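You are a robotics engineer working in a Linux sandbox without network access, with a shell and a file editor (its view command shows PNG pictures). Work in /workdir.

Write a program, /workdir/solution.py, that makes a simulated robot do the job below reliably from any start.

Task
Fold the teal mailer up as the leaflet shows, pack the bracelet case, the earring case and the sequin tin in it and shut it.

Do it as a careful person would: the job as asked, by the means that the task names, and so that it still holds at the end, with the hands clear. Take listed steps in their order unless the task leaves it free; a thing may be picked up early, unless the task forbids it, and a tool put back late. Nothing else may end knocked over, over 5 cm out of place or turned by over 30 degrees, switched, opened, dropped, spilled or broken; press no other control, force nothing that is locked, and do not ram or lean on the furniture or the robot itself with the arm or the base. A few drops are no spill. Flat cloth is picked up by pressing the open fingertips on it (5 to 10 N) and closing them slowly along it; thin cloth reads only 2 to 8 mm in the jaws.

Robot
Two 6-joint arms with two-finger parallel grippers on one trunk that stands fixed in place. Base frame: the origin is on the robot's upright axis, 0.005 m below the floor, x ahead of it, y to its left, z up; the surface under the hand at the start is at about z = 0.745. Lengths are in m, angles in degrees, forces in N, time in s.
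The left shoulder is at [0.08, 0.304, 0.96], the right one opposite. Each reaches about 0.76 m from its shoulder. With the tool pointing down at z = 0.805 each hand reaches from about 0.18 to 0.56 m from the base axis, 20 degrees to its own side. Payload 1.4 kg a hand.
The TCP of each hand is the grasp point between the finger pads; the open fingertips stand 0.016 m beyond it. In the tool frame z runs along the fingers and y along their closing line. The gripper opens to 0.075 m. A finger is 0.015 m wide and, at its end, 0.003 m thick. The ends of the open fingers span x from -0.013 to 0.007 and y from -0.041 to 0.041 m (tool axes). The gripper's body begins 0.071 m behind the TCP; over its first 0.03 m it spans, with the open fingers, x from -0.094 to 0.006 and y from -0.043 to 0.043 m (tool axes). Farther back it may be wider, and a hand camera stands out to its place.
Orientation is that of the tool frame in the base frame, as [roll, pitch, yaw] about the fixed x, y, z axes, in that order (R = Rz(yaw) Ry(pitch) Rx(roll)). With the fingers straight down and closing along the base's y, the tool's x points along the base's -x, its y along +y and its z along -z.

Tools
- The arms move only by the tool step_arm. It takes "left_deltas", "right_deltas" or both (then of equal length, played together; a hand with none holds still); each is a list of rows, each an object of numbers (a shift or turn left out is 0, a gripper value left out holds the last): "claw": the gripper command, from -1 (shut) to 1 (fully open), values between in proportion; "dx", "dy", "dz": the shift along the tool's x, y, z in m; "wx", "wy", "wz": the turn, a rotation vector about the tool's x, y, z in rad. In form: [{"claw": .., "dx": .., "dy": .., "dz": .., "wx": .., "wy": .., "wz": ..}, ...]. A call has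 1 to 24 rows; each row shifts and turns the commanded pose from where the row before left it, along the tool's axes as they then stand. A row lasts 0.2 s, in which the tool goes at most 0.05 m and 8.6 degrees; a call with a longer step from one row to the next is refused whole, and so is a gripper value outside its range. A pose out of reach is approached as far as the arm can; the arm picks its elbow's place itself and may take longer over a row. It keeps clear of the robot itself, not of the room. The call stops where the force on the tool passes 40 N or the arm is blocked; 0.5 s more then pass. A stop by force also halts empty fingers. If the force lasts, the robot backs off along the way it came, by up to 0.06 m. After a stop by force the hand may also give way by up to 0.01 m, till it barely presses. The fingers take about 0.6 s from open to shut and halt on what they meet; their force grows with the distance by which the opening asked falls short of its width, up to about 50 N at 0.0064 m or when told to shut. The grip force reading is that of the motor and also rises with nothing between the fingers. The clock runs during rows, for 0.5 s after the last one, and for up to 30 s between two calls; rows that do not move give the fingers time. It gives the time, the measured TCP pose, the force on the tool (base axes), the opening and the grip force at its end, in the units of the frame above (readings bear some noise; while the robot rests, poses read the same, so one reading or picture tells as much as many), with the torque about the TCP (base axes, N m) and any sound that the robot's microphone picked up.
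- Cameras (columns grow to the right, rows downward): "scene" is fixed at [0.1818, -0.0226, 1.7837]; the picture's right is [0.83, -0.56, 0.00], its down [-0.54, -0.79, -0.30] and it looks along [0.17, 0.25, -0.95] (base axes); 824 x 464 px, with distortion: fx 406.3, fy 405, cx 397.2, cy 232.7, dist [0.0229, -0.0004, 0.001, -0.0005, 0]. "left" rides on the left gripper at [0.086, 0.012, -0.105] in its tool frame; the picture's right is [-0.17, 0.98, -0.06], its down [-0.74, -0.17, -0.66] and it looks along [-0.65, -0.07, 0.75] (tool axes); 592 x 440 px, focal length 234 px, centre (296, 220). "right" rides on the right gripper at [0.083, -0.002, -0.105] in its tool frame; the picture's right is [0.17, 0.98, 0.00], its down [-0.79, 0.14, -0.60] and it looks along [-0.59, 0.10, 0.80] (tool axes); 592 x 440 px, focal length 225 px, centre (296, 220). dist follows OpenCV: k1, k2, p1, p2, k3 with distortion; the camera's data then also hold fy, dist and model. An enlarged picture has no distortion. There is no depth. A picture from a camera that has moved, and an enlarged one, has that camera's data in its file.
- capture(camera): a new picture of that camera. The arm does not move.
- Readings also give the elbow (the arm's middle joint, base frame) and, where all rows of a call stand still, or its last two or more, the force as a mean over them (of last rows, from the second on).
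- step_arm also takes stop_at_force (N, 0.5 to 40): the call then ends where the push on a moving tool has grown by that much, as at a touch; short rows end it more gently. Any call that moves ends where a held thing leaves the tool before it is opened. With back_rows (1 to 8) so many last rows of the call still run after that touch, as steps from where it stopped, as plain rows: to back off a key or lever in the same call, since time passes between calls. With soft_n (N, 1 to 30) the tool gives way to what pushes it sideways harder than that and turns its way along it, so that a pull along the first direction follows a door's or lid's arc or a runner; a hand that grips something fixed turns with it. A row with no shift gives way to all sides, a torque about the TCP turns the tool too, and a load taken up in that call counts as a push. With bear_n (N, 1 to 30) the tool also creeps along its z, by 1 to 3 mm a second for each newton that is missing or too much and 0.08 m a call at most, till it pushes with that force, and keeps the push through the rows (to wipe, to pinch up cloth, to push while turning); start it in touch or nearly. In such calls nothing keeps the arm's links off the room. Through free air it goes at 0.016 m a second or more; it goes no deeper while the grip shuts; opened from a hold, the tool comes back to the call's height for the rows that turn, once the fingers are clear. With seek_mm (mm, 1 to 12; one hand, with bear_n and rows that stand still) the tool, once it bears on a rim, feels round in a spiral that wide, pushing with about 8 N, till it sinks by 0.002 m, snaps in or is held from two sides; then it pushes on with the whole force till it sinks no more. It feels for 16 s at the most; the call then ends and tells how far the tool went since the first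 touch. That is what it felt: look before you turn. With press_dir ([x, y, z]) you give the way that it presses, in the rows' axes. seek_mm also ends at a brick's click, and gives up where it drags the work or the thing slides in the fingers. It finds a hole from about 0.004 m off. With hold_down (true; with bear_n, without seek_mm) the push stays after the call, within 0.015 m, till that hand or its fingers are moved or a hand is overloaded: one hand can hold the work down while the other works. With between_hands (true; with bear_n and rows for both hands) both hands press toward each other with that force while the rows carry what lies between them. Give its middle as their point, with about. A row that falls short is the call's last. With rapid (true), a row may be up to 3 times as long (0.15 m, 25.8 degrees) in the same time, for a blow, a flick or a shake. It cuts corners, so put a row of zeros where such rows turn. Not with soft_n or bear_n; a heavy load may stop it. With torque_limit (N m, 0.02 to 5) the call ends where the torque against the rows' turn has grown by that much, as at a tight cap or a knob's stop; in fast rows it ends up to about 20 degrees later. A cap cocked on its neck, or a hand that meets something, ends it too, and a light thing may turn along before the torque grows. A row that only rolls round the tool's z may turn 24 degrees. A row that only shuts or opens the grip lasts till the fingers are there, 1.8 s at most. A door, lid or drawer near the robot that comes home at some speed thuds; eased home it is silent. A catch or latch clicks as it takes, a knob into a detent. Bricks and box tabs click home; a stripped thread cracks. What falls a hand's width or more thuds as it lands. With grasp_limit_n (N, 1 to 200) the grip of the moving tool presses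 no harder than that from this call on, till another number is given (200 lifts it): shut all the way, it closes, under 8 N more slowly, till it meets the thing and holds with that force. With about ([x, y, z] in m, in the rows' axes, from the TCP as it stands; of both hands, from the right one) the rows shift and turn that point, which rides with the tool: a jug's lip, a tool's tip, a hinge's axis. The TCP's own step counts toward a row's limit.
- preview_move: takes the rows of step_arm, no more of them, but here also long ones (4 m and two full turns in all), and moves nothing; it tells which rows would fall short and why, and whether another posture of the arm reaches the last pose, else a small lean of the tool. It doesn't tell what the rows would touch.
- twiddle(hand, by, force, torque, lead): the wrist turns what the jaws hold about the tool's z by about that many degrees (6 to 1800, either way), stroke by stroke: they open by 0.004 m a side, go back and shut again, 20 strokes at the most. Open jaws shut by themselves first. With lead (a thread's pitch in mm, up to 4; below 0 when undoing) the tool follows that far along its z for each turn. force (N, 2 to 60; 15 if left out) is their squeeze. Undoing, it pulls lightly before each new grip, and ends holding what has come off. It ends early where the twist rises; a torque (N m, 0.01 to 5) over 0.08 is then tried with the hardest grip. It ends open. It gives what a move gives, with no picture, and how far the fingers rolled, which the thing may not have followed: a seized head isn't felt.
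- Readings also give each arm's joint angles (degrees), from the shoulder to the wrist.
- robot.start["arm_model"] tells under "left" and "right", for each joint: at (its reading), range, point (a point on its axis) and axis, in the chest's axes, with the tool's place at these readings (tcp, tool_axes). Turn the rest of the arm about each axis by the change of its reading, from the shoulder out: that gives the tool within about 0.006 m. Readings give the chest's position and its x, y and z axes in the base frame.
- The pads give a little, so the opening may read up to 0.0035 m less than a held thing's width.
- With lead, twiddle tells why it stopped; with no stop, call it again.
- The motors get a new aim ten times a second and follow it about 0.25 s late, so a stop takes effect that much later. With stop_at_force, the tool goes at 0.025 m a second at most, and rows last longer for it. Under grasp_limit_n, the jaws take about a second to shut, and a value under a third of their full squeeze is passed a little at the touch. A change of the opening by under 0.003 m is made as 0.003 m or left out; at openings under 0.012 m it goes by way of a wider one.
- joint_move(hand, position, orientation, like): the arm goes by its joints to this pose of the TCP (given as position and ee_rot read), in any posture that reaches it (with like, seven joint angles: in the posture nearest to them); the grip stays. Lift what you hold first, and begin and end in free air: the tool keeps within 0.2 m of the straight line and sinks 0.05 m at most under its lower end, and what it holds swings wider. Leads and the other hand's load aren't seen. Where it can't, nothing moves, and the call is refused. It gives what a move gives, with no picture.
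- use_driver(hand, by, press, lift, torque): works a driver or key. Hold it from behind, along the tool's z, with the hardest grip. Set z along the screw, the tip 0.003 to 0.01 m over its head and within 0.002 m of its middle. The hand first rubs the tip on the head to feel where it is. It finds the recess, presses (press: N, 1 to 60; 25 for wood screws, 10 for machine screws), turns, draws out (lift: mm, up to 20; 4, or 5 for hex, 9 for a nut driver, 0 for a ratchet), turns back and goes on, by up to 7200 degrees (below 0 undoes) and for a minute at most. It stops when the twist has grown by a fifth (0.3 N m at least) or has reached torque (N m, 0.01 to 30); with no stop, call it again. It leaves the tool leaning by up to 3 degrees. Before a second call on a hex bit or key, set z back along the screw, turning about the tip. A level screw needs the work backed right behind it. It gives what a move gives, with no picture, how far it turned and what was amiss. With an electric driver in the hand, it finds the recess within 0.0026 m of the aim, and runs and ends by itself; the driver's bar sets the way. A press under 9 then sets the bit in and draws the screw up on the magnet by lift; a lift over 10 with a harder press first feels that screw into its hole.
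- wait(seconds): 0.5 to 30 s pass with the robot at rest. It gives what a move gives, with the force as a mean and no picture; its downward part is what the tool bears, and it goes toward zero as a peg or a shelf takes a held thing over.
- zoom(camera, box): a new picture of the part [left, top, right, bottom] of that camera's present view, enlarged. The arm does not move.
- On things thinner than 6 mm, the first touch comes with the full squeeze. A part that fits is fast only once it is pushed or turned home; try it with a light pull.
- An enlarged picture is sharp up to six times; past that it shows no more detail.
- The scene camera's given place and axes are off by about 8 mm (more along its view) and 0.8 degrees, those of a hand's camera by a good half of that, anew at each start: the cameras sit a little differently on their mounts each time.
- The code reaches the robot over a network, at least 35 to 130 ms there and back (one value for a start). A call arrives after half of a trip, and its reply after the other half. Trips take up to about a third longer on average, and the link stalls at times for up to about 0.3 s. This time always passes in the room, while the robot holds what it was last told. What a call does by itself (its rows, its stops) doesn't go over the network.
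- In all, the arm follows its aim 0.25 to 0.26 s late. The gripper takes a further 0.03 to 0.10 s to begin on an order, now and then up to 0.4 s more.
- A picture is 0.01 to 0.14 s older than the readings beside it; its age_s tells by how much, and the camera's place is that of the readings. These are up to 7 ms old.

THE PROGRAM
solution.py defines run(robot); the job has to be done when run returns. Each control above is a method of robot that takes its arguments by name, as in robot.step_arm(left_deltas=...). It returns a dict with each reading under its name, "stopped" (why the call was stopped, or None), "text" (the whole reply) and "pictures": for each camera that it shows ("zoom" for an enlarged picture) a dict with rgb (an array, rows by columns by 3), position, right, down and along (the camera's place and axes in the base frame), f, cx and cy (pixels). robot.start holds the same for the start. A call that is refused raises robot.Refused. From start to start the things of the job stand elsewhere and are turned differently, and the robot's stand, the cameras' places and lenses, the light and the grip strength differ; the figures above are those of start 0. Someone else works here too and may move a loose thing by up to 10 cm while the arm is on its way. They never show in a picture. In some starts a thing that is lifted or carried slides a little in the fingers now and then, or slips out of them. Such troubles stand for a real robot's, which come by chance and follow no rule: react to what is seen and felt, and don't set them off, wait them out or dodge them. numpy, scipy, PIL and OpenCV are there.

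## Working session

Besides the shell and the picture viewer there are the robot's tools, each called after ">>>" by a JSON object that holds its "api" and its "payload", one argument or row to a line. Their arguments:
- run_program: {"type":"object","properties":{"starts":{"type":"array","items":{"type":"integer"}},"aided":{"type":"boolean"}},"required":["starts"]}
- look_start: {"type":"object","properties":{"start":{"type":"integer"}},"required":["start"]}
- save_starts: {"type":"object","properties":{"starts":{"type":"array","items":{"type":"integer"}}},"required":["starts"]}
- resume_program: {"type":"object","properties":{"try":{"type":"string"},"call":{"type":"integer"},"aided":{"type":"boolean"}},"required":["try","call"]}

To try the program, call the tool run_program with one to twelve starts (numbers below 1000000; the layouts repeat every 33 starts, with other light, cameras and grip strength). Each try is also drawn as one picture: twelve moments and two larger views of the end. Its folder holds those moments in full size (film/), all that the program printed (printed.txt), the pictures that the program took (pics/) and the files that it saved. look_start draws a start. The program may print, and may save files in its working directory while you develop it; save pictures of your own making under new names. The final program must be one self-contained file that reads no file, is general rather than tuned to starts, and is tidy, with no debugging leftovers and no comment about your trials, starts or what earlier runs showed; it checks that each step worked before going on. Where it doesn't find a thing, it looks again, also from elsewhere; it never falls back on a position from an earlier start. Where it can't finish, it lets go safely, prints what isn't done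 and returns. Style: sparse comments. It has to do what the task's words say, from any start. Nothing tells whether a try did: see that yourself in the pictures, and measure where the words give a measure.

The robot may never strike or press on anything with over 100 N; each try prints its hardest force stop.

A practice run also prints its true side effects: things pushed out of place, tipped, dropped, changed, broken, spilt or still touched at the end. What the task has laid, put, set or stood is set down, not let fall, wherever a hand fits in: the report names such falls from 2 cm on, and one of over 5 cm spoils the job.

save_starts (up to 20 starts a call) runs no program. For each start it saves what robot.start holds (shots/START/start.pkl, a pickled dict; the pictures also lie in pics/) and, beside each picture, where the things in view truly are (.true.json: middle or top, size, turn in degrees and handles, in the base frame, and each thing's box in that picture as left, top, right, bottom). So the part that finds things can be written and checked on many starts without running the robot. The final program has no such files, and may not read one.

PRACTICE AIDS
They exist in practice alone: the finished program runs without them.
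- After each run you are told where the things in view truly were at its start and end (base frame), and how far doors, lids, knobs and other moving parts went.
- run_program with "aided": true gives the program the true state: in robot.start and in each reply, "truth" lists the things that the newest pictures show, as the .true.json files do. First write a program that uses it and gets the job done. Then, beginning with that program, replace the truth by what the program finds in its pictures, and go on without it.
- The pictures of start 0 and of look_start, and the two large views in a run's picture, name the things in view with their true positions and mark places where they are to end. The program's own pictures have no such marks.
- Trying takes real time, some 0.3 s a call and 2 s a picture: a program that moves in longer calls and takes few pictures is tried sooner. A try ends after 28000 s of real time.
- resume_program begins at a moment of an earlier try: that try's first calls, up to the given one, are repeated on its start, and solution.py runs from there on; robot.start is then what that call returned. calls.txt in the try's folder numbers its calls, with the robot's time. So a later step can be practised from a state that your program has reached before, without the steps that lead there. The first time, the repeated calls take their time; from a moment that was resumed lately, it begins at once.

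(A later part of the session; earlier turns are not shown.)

```bash
cd /workdir; cat src/a_arm.py src/b_model.py
```

```text
"""Fold a roll-end mailer, pack three things in it and shut it."""
from contextlib import suppress

import cv2
import numpy as np
from scipy.optimize import least_squares
from scipy.spatial.transform import Rotation

MM = 0.001
HANDS = ("left", "right")
JOINTS = [0, 1, 3, 4, 5, 6]
TIP = np.array([-0.001, 0.0, 0.016])
OPENING = 0.075
WRIST = np.array([-0.043, 0.0, -0.182])
WRIST_LINK = 0.074
HAND_BALLS = MM * np.array([[-4, 36, -20, 40], [-4, -36, -20, 40], [-7, 48, -72, 44], [-7, -48, -72, 44],
                            [-80, 49, -79, 43], [-80, -49, -79, 43], [-52, 0, -135, 61], [-44, 0, -217, 55],
                            [89, 5, -137, 38]])
PLAY = np.radians([0.28, 0.7, 0.65, 0.5, 0.48, 0.4])
STIFFNESS = np.array([80.0, 80.0, 85.0, 14.0, 11.0, 11.0])
LEAD = np.radians([6, 6, 6, 14, 14, 8])
X, Y, Z = np.eye(3)


class Trouble(Exception):
    """A step did not work."""


class OutOfReach(Trouble):
    """A planned pose has no free posture."""


# ---------------------------------------------------------------- geometry

def unit(v):
    v = np.asarray(v, float)
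    return v / np.maximum(np.linalg.norm(v, axis=-1, keepdims=True), 1e-12)


def spin(vector):
    return cv2.Rodrigues(np.asarray(vector, float))[0]


def turn(axis, degrees):
    return spin(unit(axis) * np.radians(degrees))


def rotvec(matrix):
    return Rotation.from_matrix(matrix).as_rotvec()


def frame(rotation=np.eye(3), origin=(0, 0, 0)):
    pose = np.eye(4)
    pose[:3, :3], pose[:3, 3] = rotation, origin
    return pose


def invert(pose):
    return frame(pose[:3, :3].T, -pose[:3, :3].T @ pose[:3, 3])


def carry(pose, points):
    return np.asarray(points, float) @ pose[:3, :3].T + pose[:3, 3]


def about(point, rotation):
    return frame(rotation, point - rotation @ point)


def blend(a, b, share):
    step = rotvec(a[:3, :3].T @ b[:3, :3]) * share
    return frame(a[:3, :3] @ spin(step), a[:3, 3] + (b[:3, 3] - a[:3, 3]) * share)


def apart(a, b):
    """Distance in metres and angle in degrees between two poses."""
    angle = np.linalg.norm(rotvec(a[:3, :3].T @ b[:3, :3]))
    return np.linalg.norm(a[:3, 3] - b[:3, 3]), np.degrees(angle)


def heading(vector):
    return np.degrees(np.arctan2(vector[1], vector[0]))


def wrap(degrees):
    return (degrees + 180) % 360 - 180


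def attitude(camera_side, lean_x=0.0, lean_y=0.0):
    """Fingers down, camera toward that heading, wrist leaning toward x and y."""
    lean = spin(np.radians([-lean_y, lean_x, 0.0]))
    return lean @ turn(Z, camera_side) @ turn(X, 180)


# --------------------------------------------------------------------- arm

class Arm:
    """Kinematics of one arm, as read from its motors and as it truly stands."""

    def __init__(self, name, start):
        model = start["arm_model"][name]
        chest = np.array(start["chest position"])
        self.name = name
        self.home = np.radians(model["at"])[JOINTS]
        self.limits = np.radians(model["range"])[JOINTS] + np.radians([3, -3])
        self.limits[2, 0] = np.radians(22)
        self.points = np.array(model["point"])[JOINTS] + chest
        self.axes = unit(np.array(model["axis"])[JOINTS])
        self.tool = frame(spin(rotvec(np.array(model["tool_axes"]).T)), model["tcp"] + chest)
        self.home_shape = self.shape(self.tool @ frame(origin=TIP))
        self.sense = np.sign(self.shape(self.chain(self.home + 0.01)[0] @ frame(origin=TIP)) - self.home_shape)
        self.offset = np.zeros(6)
        self.sag = np.array([0, -0.025, 0, -0.02, 0, 0])
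        self.eye = invert(self.reading(start)) @ camera_pose(start["pictures"][name])
        self.eye_fix = np.eye(4)
        self.q = self.home.copy()
        self.goal = self.home.copy()
        self.slack = np.zeros(6)
        self.load = np.zeros(9)
        self.command = self.tool.copy()
        self.gap = OPENING

    def reading(self, reply):
        angles = reply[self.name + "_ee_rot"]
        return frame(Rotation.from_euler("xyz", angles, degrees=True).as_matrix(),
                     reply[self.name + "_position"])

    def chain(self, q):
        """The TCP's pose and each joint's point and axis."""
        rotation, shift = np.eye(3), np.zeros(3)
        points, axes = np.empty((6, 3)), np.empty((6, 3))
        for i, (point, axis) in enumerate(zip(self.points, self.axes)):
            points[i], axes[i] = rotation @ point + shift, rotation @ axis
            rotation = rotation @ spin(axis * (q[i] - self.home[i]))
            shift = points[i] - rotation @ point
        return frame(rotation, shift) @ self.tool, points, axes

    def bent(self, q):
        _, points, axes = self.chain(q)
        lever = points[5] - points
        return q + self.offset + self.sag * (axes[:, 0] * lever[:, 1] - axes[:, 1] * lever[:, 0])

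    def tip(self, q=None):
        """The true pose of the point between the fingertips."""
        return self.chain(self.bent(self.q if q is None else q))[0] @ frame(origin=TIP)

    def camera(self, q=None):
        return self.tip(q) @ frame(origin=-TIP) @ self.eye @ self.eye_fix

    def bearing(self, point):
        return heading(np.asarray(point) - self.points[0])

    def shape(self, poses):
        """The six angles that the arm's links make for these fingertip poses."""
        upper, fore = np.linalg.norm(np.diff(self.points[1:4], axis=0), axis=1)
        reach = poses[..., :3, :3] @ WRIST + poses[..., :3, 3] - self.points[0]
        base = np.arctan2(reach[..., 1], reach[..., 0])
        out = np.stack([np.cos(base), np.sin(base), 0 * base], -1)
        aside = np.cross(Z, out)
        x, y, z = np.moveaxis(poses[..., :3, :3], -1, 0)
        pitch = np.arctan2((z * out).sum(-1), -z[..., 2])
        shoulder = self.points[1] - self.points[0]
        ahead = (reach * out).sum(-1) - np.hypot(*shoulder[:2]) - WRIST_LINK * np.sin(pitch)
        above = reach[..., 2] - shoulder[2] + WRIST_LINK * np.cos(pitch)
        elbow = np.arccos(np.clip((ahead ** 2 + above ** 2 - upper ** 2 - fore ** 2) / (2 * upper * fore), -1, 1))
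        rise = np.arctan2(above, ahead) + np.arctan2(fore * np.sin(elbow), upper + fore * np.cos(elbow))
        x, y, z = ((axis * aside).sum(-1) for axis in (x, y, z))
        return np.stack([base, rise, elbow, rise - elbow - pitch, np.arcsin(z.clip(-1, 1)), np.arctan2(x, y)], -1)

    def inverse(self, poses):
        return self.home + self.sense * (self.shape(poses) - self.home_shape)

    def solve(self, pose):
        """Joint readings at which the fingertips truly have this pose."""
        wanted = self.inverse(pose)
        q = wanted - self.offset
        for _ in range(2):
            if not np.all((self.limits[:, 0] < q) & (q < self.limits[:, 1])):
                raise OutOfReach(f"the {self.name} hand cannot reach {pose[:3, 3].round(3).tolist()}")
            q = q + wanted - self.inverse(self.tip(q))
        return q

    def ease(self, poses):
        """How far poses stay from the joints' ends (degrees) and from the robot's body (mm)."""
        q = self.inverse(poses) - self.offset
        joints = np.degrees(np.minimum(q - self.limits[:, 0], self.limits[:, 1] - q).min(-1))
        x, y, z = np.moveaxis(poses[..., :3, :3] @ HAND_BALLS[:, :3].T + poses[..., :3, 3:], -2, 0)
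        beam = np.stack([x - 0.14, np.abs(z - 0.823) - 0.025, np.abs(y) - 0.42])
        beam = np.linalg.norm(np.maximum(beam, 0), axis=0)
        mount = np.hypot(np.maximum(np.hypot(x - 0.06, np.abs(y) - 0.3) - 0.04, 0), np.maximum(z - 0.97, 0))
        room = np.minimum(np.minimum(beam, mount), np.hypot(x, y)) - HAND_BALLS[:, 3]
        return np.minimum(joints, room.min(-1) / MM - 8)

    def order(self, q, load):
        """The pose to command so that the soft joints settle at q.

        The load is the force to exert, followed by a learnt lead for each joint.
        """
        self.slack = np.clip(self.slack + (q - self.goal) / np.radians(0.12), -1, 1)
        self.goal, self.load = q, load
        now, points, axes = self.chain(q)
        torque = np.cross(axes, carry(now, TIP) - points) @ load[:3]
        aim = q + PLAY * self.slack + torque / STIFFNESS + load[3:]
        margin = np.radians([2.5, 2.5, 6, 2.5, 2.5, 2.5])
        return self.chain(np.clip(aim, self.limits[:, 0] - margin, self.limits[:, 1] + margin))[0]

    def row(self, pose, gap):
        step = invert(self.command) @ pose
        self.command, self.gap = pose, gap
        row = dict(zip(("dx", "dy", "dz", "wx", "wy", "wz"),
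                       map(float, np.r_[step[:3, 3], rotvec(step[:3, :3])])))
        row["claw"] = float(np.clip(2 * gap / OPENING - 1, -1, 1))
        return row


def camera_pose(picture):
    axes = np.c_[picture["right"], picture["down"], picture["along"]]
    return frame(spin(rotvec(axes)), picture["position"])


class Path:
    """Planned rows of one arm, each as joint readings, load and opening."""

    def __init__(self, arm):
        self.arm, self.rows = arm, []
        self.q, self.load, self.gap = arm.goal, arm.load, arm.gap

    @property
    def pose(self):
        return self.arm.tip(self.q)

    def add(self, postures, force=None, gap=None, relax=False):
        load = np.zeros(9) if relax else self.load.copy()
        if force is not None:
            load[:3] = force
        gap = self.gap if gap is None else gap
        for i, q in enumerate(postures, 1):
            self.rows.append((q, self.load + (load - self.load) * i / len(postures), gap))
        self.q, self.load, self.gap = postures[-1], load, gap
        return self

    def line(self, pose, step=0.02, rows=1, **options):
        begin = self.pose
        distance, angle = apart(begin, pose)
        count = max(rows, int(np.ceil(max(distance / step, angle / 7.5))))
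        return self.add([self.arm.solve(blend(begin, pose, i / count)) for i in range(1, count + 1)], **options)

    def shift(self, vector, *spacing, **options):
        return self.line(frame(origin=vector) @ self.pose, *spacing, **options)

    def stay(self, rows=1, **options):
        return self.add([self.q] * rows, **options)

    def swing(self, pose, gap=None):
        """Go by the joints, through free air."""
        end = self.arm.solve(pose)
        marks = [self.arm.tip(q) for q in np.linspace(self.q, end, 7)]
        spans = np.array([apart(a, b) for a, b in zip(marks, marks[1:])]) / [0.036, 6.8]
        count = max(1, int(np.ceil(6 * spans.max())))
        return self.add(list(np.linspace(self.q, end, count + 1)[1:]), gap=gap, relax=True)


class Body:
    """Both arms, and the calls that move them."""

    def __init__(self, robot):
        self.robot = robot
        self.arms = {name: Arm(name, robot.start) for name in HANDS}
        self.left, self.right = self.arms["left"], self.arms["right"]
        self.reply = robot.start
        self.heard = ""

    def note(self, reply):
        self.reply = reply
        self.heard += reply["text"]
        for name, arm in self.arms.items():
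            if name + "_joint angles" in reply:
                arm.q = np.radians(reply[name + "_joint angles"])[JOINTS]

    def settle(self, arm):
        """Make the commanded pose known again: it becomes the present one."""
        pose = arm.chain(arm.q)[0]
        angles = Rotation.from_matrix(pose[:3, :3]).as_euler("xyz", degrees=True)
        with suppress(self.robot.Refused):
            self.note(self.robot.joint_move(hand=arm.name, position=pose[:3, 3].tolist(),
                                            orientation=angles.tolist()))
        arm.command, arm.goal = pose, arm.q.copy()
        arm.slack, arm.load = np.zeros(6), np.zeros(9)

    def play(self, *paths, **options):
        length = max(len(path.rows) for path in paths)
        lists = {path.arm.name + "_deltas": [] for path in paths}
        for path in paths:
            if len(path.rows) < length:
                path.stay(length - len(path.rows))
        for i in range(length):
            begins = [path.arm.command for path in paths]
            ends = [path.arm.order(*path.rows[i][:2]) for path in paths]
            parts = int((np.array([apart(*pair) for pair in zip(begins, ends)]) / [0.049, 8.5]).max()) + 1
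            for path, begin, end in zip(paths, begins, ends):
                for k in range(1, parts + 1):
                    row = path.arm.row(blend(begin, end, k / parts), path.rows[i][2])
                    lists[path.arm.name + "_deltas"].append(row)
        total = len(next(iter(lists.values())))
        for first in range(0, total, 24):
            chunk = {key: rows[first:first + 24] for key, rows in lists.items()}
            self.note(self.robot.step_arm(**chunk, **options))
            if self.reply["stopped"] or "out of reach" in self.reply["text"]:
                raise Trouble(self.reply["stopped"] or "an arm fell short")

    def steer(self, *paths, within=3 * MM, tries=2, **options):
        """Play the paths, then lead each joint by what it lags behind."""
        arms = [path.arm for path in paths]
        for _ in range(tries):
            self.play(*paths, **options)
            for arm in arms:
                lead = np.clip(arm.load[3:] + 0.8 * (arm.goal - arm.q), -LEAD, LEAD)
                arm.load = np.r_[arm.load[:3], lead]
            miss = max(apart(arm.tip(), arm.tip(arm.goal))[0] for arm in arms)
            if miss < within:
                break
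            paths = [Path(arm).stay() for arm in arms]
        return miss


# ------------------------------------------------------------------ mailer
# Its axes: u to its right, v toward the lid, z up; the origin lies in the middle of the floor's card.

HALF_CARD = 1.3


def mirrored(half):
    return half + [(-u, v) for u, v in reversed(half)]


def cut_panels():
    """Each panel of the blank: its parent, its hinge's place and outward way, and its outline in mm."""
    panels = {
        "floor": (None, 0, X, mirrored([(98.2, -61.5), (98.2, 61.5)])),
        "front": ("floor", 61.5, -Y, mirrored([(4, -114.8), (9, -119.5), (10.3, -124.5), (95.3, -124.5),
                                               (95.3, -61.5)])),
        "back": ("floor", 61.5, Y, mirrored([(95.3, 61.5), (95.3, 124.5)])),
        "lid": ("back", 124.5, Y, mirrored([(87.3, 124.5), (87.3, 243.9)])),
        "tuck": ("lid", 243.9, Y, mirrored([(82.5, 243.9), (82.5, 276), (81.3, 284), (77, 291.5),
                                            (69, 297.7), (59, 300)])),
    }
    ear = [(95.3, 65), (149, 65), (153, 69), (153, 107), (128.5, 120.5), (95.3, 122.5)]
    wing = [(87.3, 127), (96, 128.5), (105, 133), (113, 139), (123, 149.5), (141, 177.5), (141, 218),
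            (87.3, 236.5)]
    for side, sign in (("left", -1), ("right", 1)):
        for name, parent, place, outline in (
                ("front ear", "front", 95.3, [(u, -v) for u, v in reversed(ear)]),
                ("back ear", "back", 95.3, ear),
                ("wing", "lid", 87.3, wing),
                ("outer", "floor", 98.2, [(98.2, -62.8), (161.2, -62.8), (161.2, 62.8), (98.2, 62.8)]),
                ("top", side + " outer", 161.2, [(161.2, -59), (168, -59), (168, 59), (161.2, 59)]),
                ("inner", side + " top", 168, [(168, -58.7), (230, -56), (230, 56), (168, 58.7)])):
            panels[f"{side} {name}"] = (parent, place, sign * X, [(sign * u, v) for u, v in outline][::sign])
    return panels


PANELS = cut_panels()


def fold(angles):
    """The pose of each panel in the mailer's axes, in mm, for these hinge angles."""
    poses = {}
    for name, (parent, place, outward, _) in PANELS.items():
        hinge = about(place * outward, turn(np.cross(outward, Z), angles.get(name, 0.0)))
        poses[name] = poses[parent] @ hinge if parent else np.eye(4)
    return poses
```

```bash
cd /workdir; cat dev/x0.py
```

```text
import sys;sys.path.insert(0,'/workdir/dev')
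for _f in('a_arm','b_model'):exec(compile(open(f'/workdir/src/{_f}.py').read(),_f,'exec'))
from devkit import *
import vis
def balls(a,q):
    tool,p,_=a.chain(q)
    return np.vstack([np.linspace(p[1],p[2],6),np.linspace(p[2],p[3],7),carry(tool@frame(origin=TIP),HAND_BALLS[:,:3])])
BR=np.array([50]*6+[22]*6+[68,12,12,8,8,12,12,32,58,16])
def between(b):return (np.linalg.norm(balls(b.left,b.left.goal)[:,None]-balls(b.right,b.right.goal),axis=-1)*1e3-BR[:,None]-BR).min()
def calibrate(b,M):
    obs=[]
    for a in b.arms.values(): b.settle(a)
    park={h:frame(attitude(180),[.3,s*.3,.97]) for h,s in(('left',1),('right',-1))}
    park['right'][1,3]=-.22;park['left'][1,3]=.42
    b.play(Path(b.right).swing(park['right']))
    for h in HANDS:
        a=b.arms[h];c=carry(M,[0.08 if h=='right' else 0,0,0]);az=a.bearing(c)
        for roll,lx,ly,dr,dz in((-80,-10,0,0,.1),(-30,-30,20,.04,.13),(0,0,0,-.02,.08),(30,-25,-20,.08,.12),(80,-15,0,0,.1)):
            for back in np.arange(0,.3,.02):
                try:p=Path(a).swing(frame(turn(Z,az)@attitude(180+roll,lx,ly),c+turn(Z,az)@[dr-back,0,dz]));break
                except OutOfReach:pass
            b.play(p);pic=b.robot.capture(camera=h)['pictures'][h]
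            R,t,n,e,sd,_=vis.fitcam(pic,carry(M,vis.P3+[0,0,.0016]),vis.N3@M[:3,:3].T);obs.append((a,a.q.copy(),frame(R,t),sd,pic))
        b.play(Path(a).swing(park[h]))
    def res(x):
        G=M@frame(turn(Z,np.degrees(x[3])),x[:3])@invert(M);o=[]
        for i,h in enumerate(HANDS):
            y=x[4+i*12:16+i*12];a=b.arms[h];a.offset=y[:6].copy();a.eye_fix=frame(spin(y[9:]),y[6:9])
        for a,q,T,sd,_ in obs:
            T=G@T@invert(a.eye);C=a.camera(q)@invert(a.eye)
            o.append(np.r_[(C[:3,3]-T[:3,3])*1e3,np.degrees(rotvec(C[:3,:3]@T[:3,:3].T))]/np.r_[np.hypot(sd[:3]*300,.6),np.hypot(sd[3:]*20,.18)])
        return np.r_[np.ravel(o),x/np.r_[[.0005]*3,.003,([.015]*4+[.04]*2+[.003]*3+[.005]*3)*2]]
    r=least_squares(res,np.zeros(28),x_scale=.01,loss='soft_l1');log('cal rms',res(r.x)[:60].reshape(-1,6).std(0),r.x[:4]*1e3)
    for a in b.arms.values():log(a.name,np.degrees(a.offset),a.eye[:3,:3]@a.eye_fix[:3,3]*1e3)
    pickle.dump([(a.name,q,T,sd,pic) for a,q,T,sd,pic in obs],open('calobs.pkl','wb'))
def truepose(rb):
    T=rb.truth;c=np.array(T['teal mailer']['centre'])-[0,0,.001]
    return frame(turn(Z,T['teal mailer']['yaw']),c)
class Dev:
    def __init__(s,robot,ck=None,at=None):
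        if ck:
            n,s.b,s.M,s.cam=pickle.load(open('/workdir/runs/'+ck,'rb'));s.b.robot=s.rb=Spy(robot,at or n)
            for a in s.b.arms.values():a.load=getattr(a,'load',np.zeros(9));a.limits[2,0]=np.radians(22);a.home_shape=a.shape(a.tool@frame(origin=TIP));a.sense=np.sign(a.shape(a.chain(a.home+.01)[0]@frame(origin=TIP))-a.home_shape)
            if at and robot.start:
                s.b.note(robot.start)
                for a in s.b.arms.values():s.b.settle(a);a.gap=robot.start[a.name+'_finger_gap']
        else:
            s.rb=Spy(robot);s.b=Body(s.rb);s.M=truepose(s.rb);s.cam=robot.start['pictures']['scene'];T=s.rb.truth
            s.M[:3,:3]=turn(Z,heading(np.array(T['teal mailer right wall top']['centre'])-T['teal mailer left outer wall']['centre']))
            calibrate(s.b,s.M);s.save('cal')
        s.L,s.R=s.b.left,s.b.right;s.rec=[]
    def save(s,tag):
        s.b.robot=None;s.b.heard='';pickle.dump((s.rb.n,s.b,s.M,s.cam),open(tag+'.pkl','wb'));s.b.robot=s.rb;log('SAVED',tag,s.rb.n)
    def P(s,u,v,z,*att): return s.M@frame(attitude(*att) if np.ndim(att[0])==0 else att[0],np.array([u,v,z])*MM)
    def steer(s,*paths,**k):s.go(*paths,how='steer',**k)
    def go(s,*paths,tag='',how='play',**k):
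        try:getattr(s.b,how)(*paths,**k)
        except Trouble as e:
            log('TROUBLE',e)
            if 'fell short' in str(e):raise
            for a in s.b.arms.values():s.b.settle(a)
        for p in paths:
            a=p.arm;r=s.b.reply;I=invert(s.M)
            s.rec.append((tag,a.name,a.q,a.goal,a.command,a.load,r[a.name+'_force'],r[a.name+'_wrist_torque']))
            if tag:log(f'#{s.rb.n}',tag,a.name[0],'at%.0f,%.0f,%.0f'%tuple((I@a.tip(a.goal))[:3,3]*1e3),'err%.0f,%.0f,%.0f'%tuple((I@a.tip()-I@a.tip(a.goal))[:3,3]*1e3),'F%.0f,%.0f,%.0f'%tuple(I[:3,:3]@r[a.name+'_force']),"g",round(r[a.name+"_finger_gap"]*1e3,1),r.get(a.name+"_finger_force"))
    def pic(s,h): return s.rb.capture(camera=h)
    def scene(s,p=(0,30,40),h=.2):
        cam=s.cam;d=carry(s.M,np.array(p)*MM)-cam['position'];z=d@cam['along'];x=d@cam['right']/z*cam['f']+cam['cx'];y=d@cam['down']/z*cam['f']+cam['cy'];h=h/z*cam['f']
        return s.rb.zoom(camera='scene',box=[max(0,int(x-h)),max(0,int(y-h)),min(824,int(x+h)),min(464,int(y+h))])
    def tipzoom(s,a,y=0,h=30):
        pic=s.b.arms[a.name];C=a.eye;d=carry(invert(C),TIP+[0,y,0]);x,y=d[:2]/d[2]*238+[296,220]
        return s.rb.zoom(camera=a.name,box=[int(x-h*1.33),int(y-h),int(x+h*1.33),int(y+h)])
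    def track(s):
        t=s.rb.truth.get('teal mailer')
        if t:s.M[:2,3]=t['centre'][:2];s.M[:3,:3]=turn(Z,t['yaw'])
    def nudge(s,a,vec,rows=2,tag='',gap=None,**k):
        v=s.M[:3,:3]@vec*MM/rows
        s.b.note(s.rb.step_arm(**{a.name+'_deltas':[a.row(frame(origin=v)@a.command,a.gap if gap is None else gap) for _ in range(rows)]},**k))
        I=invert(s.M);p=(I@a.tip())[:3,3]*1e3
        if tag:log(f'#{s.rb.n}',tag,a.name[0],'is',p,'F',I[:3,:3]@s.b.reply[a.name+'_force'])
        return p
    def angle(s,n): return s.rb.truth.get('teal mailer '+n,{'now':0})['now']
    def F(s,*f): return s.M[:3,:3]@f
    def hold(s,a,u,v,att,gap=.06,f=16,tag='hold',z=40):
        s.go(Path(a).swing(s.P(u,v,z,*att),gap=gap).line(s.P(u,v,10,*att),.01).line(s.P(u,v,2,*att),.003).stay(1).stay(4,force=(0,0,-f)),tag=tag)
    def finger(s,u,v,z,att,gap,toward):
        T=s.P(u,v,z,*att);y=T[:3,1]*np.sign(T[:3,1]@s.F(*toward));T[:3,3]+=y*gap/2;return T
```

```bash
cd /workdir; cat dev/x1.py; cat solution.py
```

```text
from x0 import *
LONG={'front':'front wall','back':'back wall','lid':'lid','tuck':'tuck flap'}
for _s in HANDS:
    for k,v in {'front ear':'front ear','back ear':'back ear','outer':'outer wall','top':'wall top','inner':'inner wall','wing':'lid wing'}.items():LONG[f'{_s} {k}']=f'{_s} {v}'
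PARK={'left':frame(attitude(180),[.3,.42,.99]),'right':frame(attitude(180),[.3,-.36,.99])}
sin=lambda a:np.sin(np.radians(a));cos=lambda a:np.cos(np.radians(a))
class Ops(Dev):
    def ang(s,n):return s.angle(LONG[n])
    def see(s,*cams):
        for c in cams or('left',):
            s.scene() if c=='scene' else s.pic(c)
        s.track()
    def drag(s,x,y,yaw,f=11,z=55):
        G=frame(turn(Z,yaw),[x,y,s.M[2,3]]);opts=[]
        for a in(s.L,s.R):
          for u in(-130,130):
            for side in(0,180,-25,25,155,205):
                P=frame(attitude(side),np.r_[u,0,2]*MM)
                try:m=min(np.min(np.r_[q-a.limits[:,0],a.limits[:,1]-q]) for q in(a.solve(blend(s.M,G,k)@P) for k in(0,.5,1)))
                except OutOfReach:continue
                opts.append((m-.1*(side%180>0),a,u,side,P))
        m,a,u,side,P=max(opts,key=lambda o:o[0]);log('drag',a.name,u,side,round(m,2))
        s.hold(a,u,0,(side,),.074,f,z=z,tag='')
        n=int(max(np.array(apart(s.M@P,G@P))/[.012,5]))+1;W=[blend(s.M,G,i/n)@P for i in range(n+1)];p=Path(a)
        for A,B in zip(W,W[1:]):p.line(B,rows=3 if A is W[0] else 1,force=unit(B[:3,3]-A[:3,3])*f*.6-f*Z)
        s.go(p,tag='drag')
        s.go(Path(a).line(a.tip(),rows=3,force=-f*Z).shift([0,0,.003],rows=3,relax=True).shift([0,0,.08]))
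        if not s.rb.start:s.M=G
    def pinch(s,name,along,roll=45,sq=13,f=26,slow=8,inset=None,a=None):
        a=a or s.L;_,place,out,poly=PANELS[name];w=max(np.array(poly)@out[:2])-place;n=-out
        h=place*out+along*np.abs(np.cross(out,Z));th=s.ang(name);w*=cos(th)
        b=inset or min(10,72.5-w)
        def PB(d,z,lean,gap):
            T=s.P(*(h+d*n+z*Z),side,*(lean*n[:2]));y=T[:3,1]*np.sign(T[:3,1]@s.F(*n));T[:3,3]-=y*gap/2;return T
        l0=-2.5;g=(w+b)*MM;opts=[]
        for a in(s.L,s.R):
            for side in heading(out)+np.array([90,-90]):
                r=-1
                try:
                    m=np.degrees(a.solve(PB(b,50,l0,.075))[2])
                    for r in np.arange(0,roll+5,5):a.solve(PB(b,2,r,g))
                except OutOfReach:pass
                if r>0:opts.append((r+min(m,50),a,side))
        _,a,side=max(opts,key=lambda o:o[0]);log(name,a.name,side)
        s.go(Path(a).swing(PB(b,50,l0,.075),gap=.075).line(PB(b,9,l0,.075),.01))
        s.steer(Path(a).stay(),within=.001,tries=3)
        s.go(Path(a).line(PB(b,2,l0,.075),.003).stay(1).stay(4,force=(0,0,-f)))
        p=Path(a).line(PB(b,2,l0+4,g),rows=slow,gap=w*MM)
        for r in np.arange(l0+10,roll,7):
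            try:p.line(PB(b,2,r,g),.03)
            except OutOfReach:r-=7;break
        s.go(p,tag='roll %d'%r,grasp_limit_n=sq);s.pic(a.name)
        s.go(Path(a).line(PB(b,2,r-18,g),rows=3).line(PB(b,2,r-18,.075),rows=2,gap=.075,force=(0,0,-8)))
        s.go(Path(a).line(PB(b,10,0,.075),rows=5,relax=True).shift([0,0,.07]),grasp_limit_n=200);s.see(a.name)
    def margin(s,a,P):return float(a.ease(P))
    def move(s,x,y,yaw,a=None):
        a=a or s.L;G=frame(turn(Z,yaw),[x,y,s.M[2,3]]);th=s.ang('front');opts=[];r=41 if th<50 else 36
        def A(u,t,slope,side,lx,dz=0):return frame(turn(X,90-slope)@attitude(side,lx,0),np.array([u,-61.5-r*cos(t),r*sin(t)+dz])*MM)
        for u in(-40,-25,25,40):
          for side in(0,180):
            for lx in(0,-12,12,-24,24):
              for s1 in((62,75) if th<50 else(th,th+10)):
                s0=max(62,th);m=min(s.margin(a,blend(s.M,G,k)@A(u,t,t,side,lx,dz)) for k,t,dz in((0,s0,0),(0,s0,45),(.5,s1,0),(1,s1,0),(1,s1,45)))
                opts.append((min(m,15)-abs(lx)*.2-(s1-s0)*.2,u,side,lx,s0,s1))
        m,u,side,lx,s0,s1=max(opts);log('move',max(opts))
        P=s.M@A(u,th,s0,side,lx,1.5);c=s.F(0,sin(s0),cos(s0));g0=(63-r)*sin(s0-th)*MM;P[:3,3]-=c*g0/2
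        s.go(Path(a).swing(P@frame(origin=(0,0,-.06)),gap=.032).line(P@frame(origin=(0,0,-.025)),.012));s.steer(Path(a).stay(),within=.0015)
        s.go(Path(a).line(P,.007),tag='around');s.pic(a.name)
        s.go(Path(a).stay(1,gap=g0+.002).line(s.M@A(u,s0,s0,side,lx),rows=5,gap=0).stay(3),tag='grip',grasp_limit_n=30);s.see(a.name)
        K=invert(s.M)@a.tip();K=frame(turn(X,s0-s1),(0,0,.002))@K if s0==s1 else frame(origin=(0,0,.002))@about(-.0615*Y,turn(X,s0-s1))@K
        n=int(max(np.array(apart(s.M@K,G@K))/[.012,4]))+1;p=Path(a)
        for i in range(1,n+1):p.line(blend(s.M,G,i/n)@K)
        s.steer(p,tag='carried');s.pic(a.name)
        if not s.rb.start:s.M=G
        s.track()
        p=Path(a).stay(2,relax=True).stay(2,gap=.06)
        s.go(p.line(p.pose@frame(origin=(0,0,-.05))),grasp_limit_n=200);s.see(a.name)
    def back(s,top=142,U=-30):
        L,R=s.L,s.R;t0=s.ang('tuck');lx=-15
        def chain(b,D,lean=40):
            e=min(b,11+.43*(b-11));q=lambda e:max(e,11+(e-11)/.43)
            Q=fold({'back':b,'lid':q(.8*e),'tuck':t0+.27*e})['tuck'];slope=heading(Q[1:3,1])
            return carry(Q,[U,61.5+D,-4-max(0,15*sin(60-slope))]),slope
        P=lambda p,lean:s.P(*p,turn(X,-lean)@attitude(180,lx,0))
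        p0,_=chain(0,223);p0[2]=max(p0[2],3.5)
        s.go(Path(L).swing(P(p0+[0,25,40],40),gap=.003))
        s.hold(R,U,-48,(turn(X,48)@attitude(180,-10,0),),.008,18,z=70)
        s.go(Path(L).line(P(p0+[0,20,1],40),.01));s.steer(Path(L).stay(),within=.001)
        s.steer(Path(L).line(P(p0,40),.005),tag='hook');s.pic('left')
        for b in(2,4,7,10,14,19,25,32,39,46):
            p,slope=chain(b,221);s.steer(Path(L).line(P(p,40),.012),tries=1,tag='lift %d %d'%(b,slope) if b in(7,19,46) else '')
            if b in(7,19,46):s.scene((0,100,60),.25)
        s.save('lifted')
        for D,bb,l in((190,52,28),(160,58,24),(130,64,20),(100,70,16),(80,76,14)):
            p=carry(fold({'back':bb,'lid':l})['lid'],[U,61.5+D,-4]);s.steer(Path(L).line(P(p,40),.01),tries=1)
        s.steer(Path(L).stay(),tag='low');s.scene((0,60,60),.25)
        for b in np.linspace(84,top,8):
            p=carry(fold({'back':b})['back'],[U,61.5+64,-4]);s.steer(Path(L).line(P(p,min(40,128-b+(b-84)*.3)),rows=2),tag='push %d'%b)
            if b>115:s.pic('left')
        s.scene((0,60,60),.25)
        for b,k in((125,.5),(105,.5),(85,0),(60,0)):
            p=carry(fold({'back':b})['back'],[U,61.5+64,-4]);L.load=L.load*k;s.go(Path(L).line(P(p,min(40,128-b+(b-84)*.3)),rows=2))
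        s.go(Path(L).shift(s.F(0,.05,.06)),Path(R).stay(3,relax=True).shift(s.F(0,-.03,.08)));s.see('scene')
    def angles(s):return {n:s.ang(n) for n in LONG}
    def spot(s,name,u,v,off,**ang):
        A=s.angles();A.update({k.replace('_',' '):x for k,x in ang.items()});s.A=A
        return carry(fold(A)[name],[u,v,-off])
    def check(s,tag=''):
        if s.rb.start:return
        import clear
        H=[(a.name[0],invert(s.M)@a.tip(a.goal),a.gap) for a in(s.L,s.R)]
        for h in H:h[1][:3,3]*=1e3
        log('   chk',tag,'ease %.0f %.0f'%tuple(a.ease(a.tip(a.goal)) for a in(s.L,s.R)),clear.report(H,fold(s.A),PANELS))
    def fake(s,**ang):
        if not s.rb.start:
            for k,x in ang.items():s.rb.truth['teal mailer '+LONG[k.replace('_',' ')]]={'now':x}
    def unhold(s,a,up=.09):
        p=Path(a).line(a.tip(),rows=3,relax=True);s.go(p.line(p.pose@frame(origin=(0,0,-.012)),rows=2).shift([0,0,up]))
    def front(s,top=145,U=-28):
        L,R=s.L,s.R;t0=s.ang('front')
        P=lambda t,off=0:s.P(*s.spot('front',U,-61.5-53,4+off+max(0,10*sin(67-t)),front=t),turn(X,np.interp(t,[80,140],[38,50]))@attitude(180,-5,0))
        s.go(Path(R).swing(frame(origin=s.F(0,-.025,.04))@P(t0),gap=.003),Path(L).swing(s.P(U,31,130,180,-10,0),gap=.012))
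        s.hold(L,U,31,(180,-10,0),.012,20,z=60)
        s.steer(Path(R).line(frame(origin=s.F(0,-.015,0))@P(t0),.01),within=.001,tries=3);s.check()
        for t in np.linspace(t0+3,top,int((top-t0)/9)):
            s.steer(Path(R).line(P(t),rows=2),tag='front %d'%t if t>120 else '',tries=1+(t>130));s.check(round(t))
        s.pic('right')
        for t,k in((125,.5),(105,.5),(85,0),(62,0)):
            R.load=R.load*k;s.go(Path(R).line(P(t),rows=2))
        s.go(Path(R).shift(s.F(0,-.03,.06)));s.unhold(L);s.fake(front=74);s.see('right')
    def ear(s,side,end,top=158):
        sg=-1 if side=='left' else 1;a=s.b.arms[side];ev=1 if end=='back' else -1;name=f'{side} {end} ear';w=s.ang(end)
        keys=[(0,270,-40,0),(30,272,-40,-16),(55,275,-36,-28),(78,255,-27,-36),(95,220,-25,-32),(115,198,-25,-25),(160,185,-25,-24)] if ev>0 else [(0,180,-28,-22),(90,180,-32,0),(170,180,-26,14)]
        def P(t,off=0):
            cam,lx,ly=[np.interp(t,*np.array(keys).T[[0,i]]) for i in(1,2,3)]
            return s.P(*s.spot(name,sg*(95.3+45),ev*(61.5+np.interp(t,[60,130],[17,11])),6+off,**{name:t,end:np.interp(t,[20,110],[w,85])}),90-sg*(cam-90),-sg*lx,ly)
        t0=s.ang(name)
        s.go(Path(a).swing(frame(origin=s.F(sg*.05,0,.08))@P(t0,18-2*ev),gap=.003));s.check('above')
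        s.steer(Path(a).line(P(t0,18-2*ev),.012));s.check()
        for t in np.linspace(t0+5,top,int((top-t0)/15)):
            s.steer(Path(a).line(P(t),rows=2),tries=1+(t>top-1),tag='ear %d'%t if t>top-1 else '');s.check(round(t))
        s.pic(side)
        p=Path(a)
        for t in(140,120,100,80,65):p.line(P(t),relax=True)
        s.go(p.shift(s.F(sg*.04,-.03*(ev>0),.08)));s.fake(**{name:82});s.check('off');s.see(side)
    def sideP(s,side,t1,phi,lean,gap,r=46,V=-22,off=0):
        sg=-1 if side=='left' else 1;h2=np.interp(phi,[30,80,140,180],[0,11,66,90])
        p=s.spot(side+' inner',sg*(168+r),V,off+np.interp(t1+phi,[90,180],[4.5,1.5]),**{side+' outer':t1,side+' top':h2,side+' inner':phi-h2})
        if gap is None:gap=(sg*(sg*100.5-p[0]))/cos(lean)*MM
        return s.finger(*p,(turn(Y,sg*lean)@attitude(270,0,-20),),gap,(sg,0,0)),gap
    def holdat(s,side,u,gap=.07,f=22,v=-14):
        a=s.b.arms[side];sg=-1 if side=='left' else 1;att=(90-90*sg,sg*28,0)
        s.go(Path(a).swing(s.P(sg*u,v,115,*att),gap=gap));s.hold(a,sg*u,v,att,gap,f,z=60)
    def side0(s,side,top=97,V=-8,r=44):
        a=s.b.arms[side];sg=-1 if side=='left' else 1;f0=s.ang(side+' inner')
        def P(t1,phi,slope,off=0):return s.P(*s.spot(side+' inner',sg*(168+r),V,off,**{side+' outer':t1,side+' top':0,side+' inner':phi}),turn(Y,sg*(90-slope))@attitude(270,0,-12))
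        s0=50;g0=(62-r)*sin(s0-f0);P0=P(0,f0,s0,g0/2-2)
        s.go(Path(a).swing(P0@frame(origin=(0,0,-.08)),gap=.024).line(P0@frame(origin=(0,0,-.028)),.012));s.steer(Path(a).stay(),within=.0015)
        s.steer(Path(a).line(P0,.007),tag='around');s.check()
        s.go(Path(a).stay(1,gap=g0*MM+.002).line(P(8,s0-8,s0),rows=5,gap=0).stay(2),tag='grip',grasp_limit_n=20)
        W=[(t,np.interp(t,[8,40,top],[s0,75,104])) for t in np.linspace(18,top,8)]
        for t,sl in W:s.steer(Path(a).line(P(t,sl-t,sl),rows=2),tries=1,tag='up'*int(t>90));s.check(round(t))
        s.pic(side);p=Path(a)
        for t in(85,70,55,45):p.line(P(t,15,t+15),relax=True)
        s.go(p.stay(2,gap=.024).line(p.pose@frame(origin=(0,0,-.035))),grasp_limit_n=200)
        s.go(Path(a).shift(s.F(sg*.035,0,-.02),gap=.003));s.fake(**{side+' outer':45,side+' inner':10});s.see(side)
    def press_ears(s,side,f=8,lean=-5):
        a=s.b.arms[side];sg=-1 if side=='left' else 1;f0,b0=s.ang('front'),s.ang('back');e0={n:s.ang(n) for n in(side+' front ear',side+' back ear')}
        def P(wf,wb,dz=0,up=0):
            A,B=[s.spot(f'{side} {e} ear',sg*(95.3+r),ev*(120.5-(r-33)*.54),0,front=wf,back=wb,**e0) for e,ev,r in(('front',-1,46),('back',1,36))]
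            B=B+up*Z;y=unit(B-A);g=min(75,np.linalg.norm(B-A)-9);R=spin(np.cross(Y,y))@attitude(90-90*sg,sg*lean,0)
            return s.P(*(A+y*(g+9)/2+dz*Z-R@[-20,0,-21]),R),g*MM
        T,g=P(f0,b0,45,10);s.go(Path(a).swing(T,gap=g));s.steer(Path(a).line(P(f0,b0,6,10)[0],.008),within=.001,tries=3,tag='over ears');s.pic(side);s.check()
        W=[(w,b0,-3,12) for w in np.linspace(f0,88,5)]+[(88+3*k,b0+(92-b0)*k,-3,0) for k in np.linspace(0,1,6)]
        for w in W:
            T,g=P(*w);s.steer(Path(a).line(T,rows=3,gap=g),tries=1,tag='ears');s.check()
        s.go(Path(a).stay(3,force=(0,0,-f/2)),tag='pressed');s.pic(side);s.fake(front=92,back=92)
    def side1(s,side):
        a=s.b.arms[side];sg=-1 if side=='left' else 1;f0=s.ang(side+' inner')+s.ang(side+' top');t0=s.ang(side+' outer')
        s.steer(Path(a).line(s.sideP(side,t0,f0,35,.003,off=12)[0]))
        for k in np.linspace(.12,1,8):
            t1,phi=np.interp(k,[0,.55,1],[t0,88,91]),np.interp(k,[0,.55,1],[f0,f0+22,72])
            s.steer(Path(a).line(s.sideP(side,t1,phi,35-23*k,.003)[0],rows=2),tries=1);s.check((t1,phi))
        s.steer(Path(a).stay(),tag='raised');s.pic(side)
        p=Path(a)
        for g in np.linspace(.003,.072,9)[1:]:p.line(s.sideP(side,89,72,12,g)[0],gap=g)
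        s.steer(p,tag='open');s.check('open');s.pic(side)
        for t1,phi,lean,g in((90,80,13,.071),(90,88,14,.068)):
            P,g=s.sideP(side,t1,phi,lean,g);s.steer(Path(a).line(P,rows=3,gap=g),tries=1);s.check((t1,phi))
        s.pic(side)
    def side2(s,side):
        a=s.b.arms[side]
        for phi in(103,115,126,137,148,159,170):
            if s.b.reply[side+'_force'][2]>22:return
            P,g=s.sideP(side,90,phi,(175-phi)/5,None);s.steer(Path(a).line(P,rows=3,gap=g),tries=1,tag='phi %d'%phi,grasp_limit_n=30);s.check(phi)
        s.pic(side)
        s.steer(Path(a).line(s.sideP(side,90,180,0,None)[0],rows=3,gap=0).stay(3),tries=1,tag='shut');s.pic(side)
        s.go(Path(a).stay(4,gap=.04,relax=True),grasp_limit_n=200);s.pic(side)
import sys;sys.path.insert(0,'/workdir/dev')
from x1 import *
def run(robot):
    d=Ops(robot,'044_start12/side1.pkl');L,R,F=d.L,d.R,d.F
    d.fake(front=61,tuck=17,left_inner=70,left_top=9,left_outer=90,right_inner=11,back=58,lid=5,right_back_ear=83,right_front_ear=76,left_back_ear=90,left_front_ear=90)
    d.press_ears('right');d.save('pressed')
    d.side2('left');d.save('side2')
```

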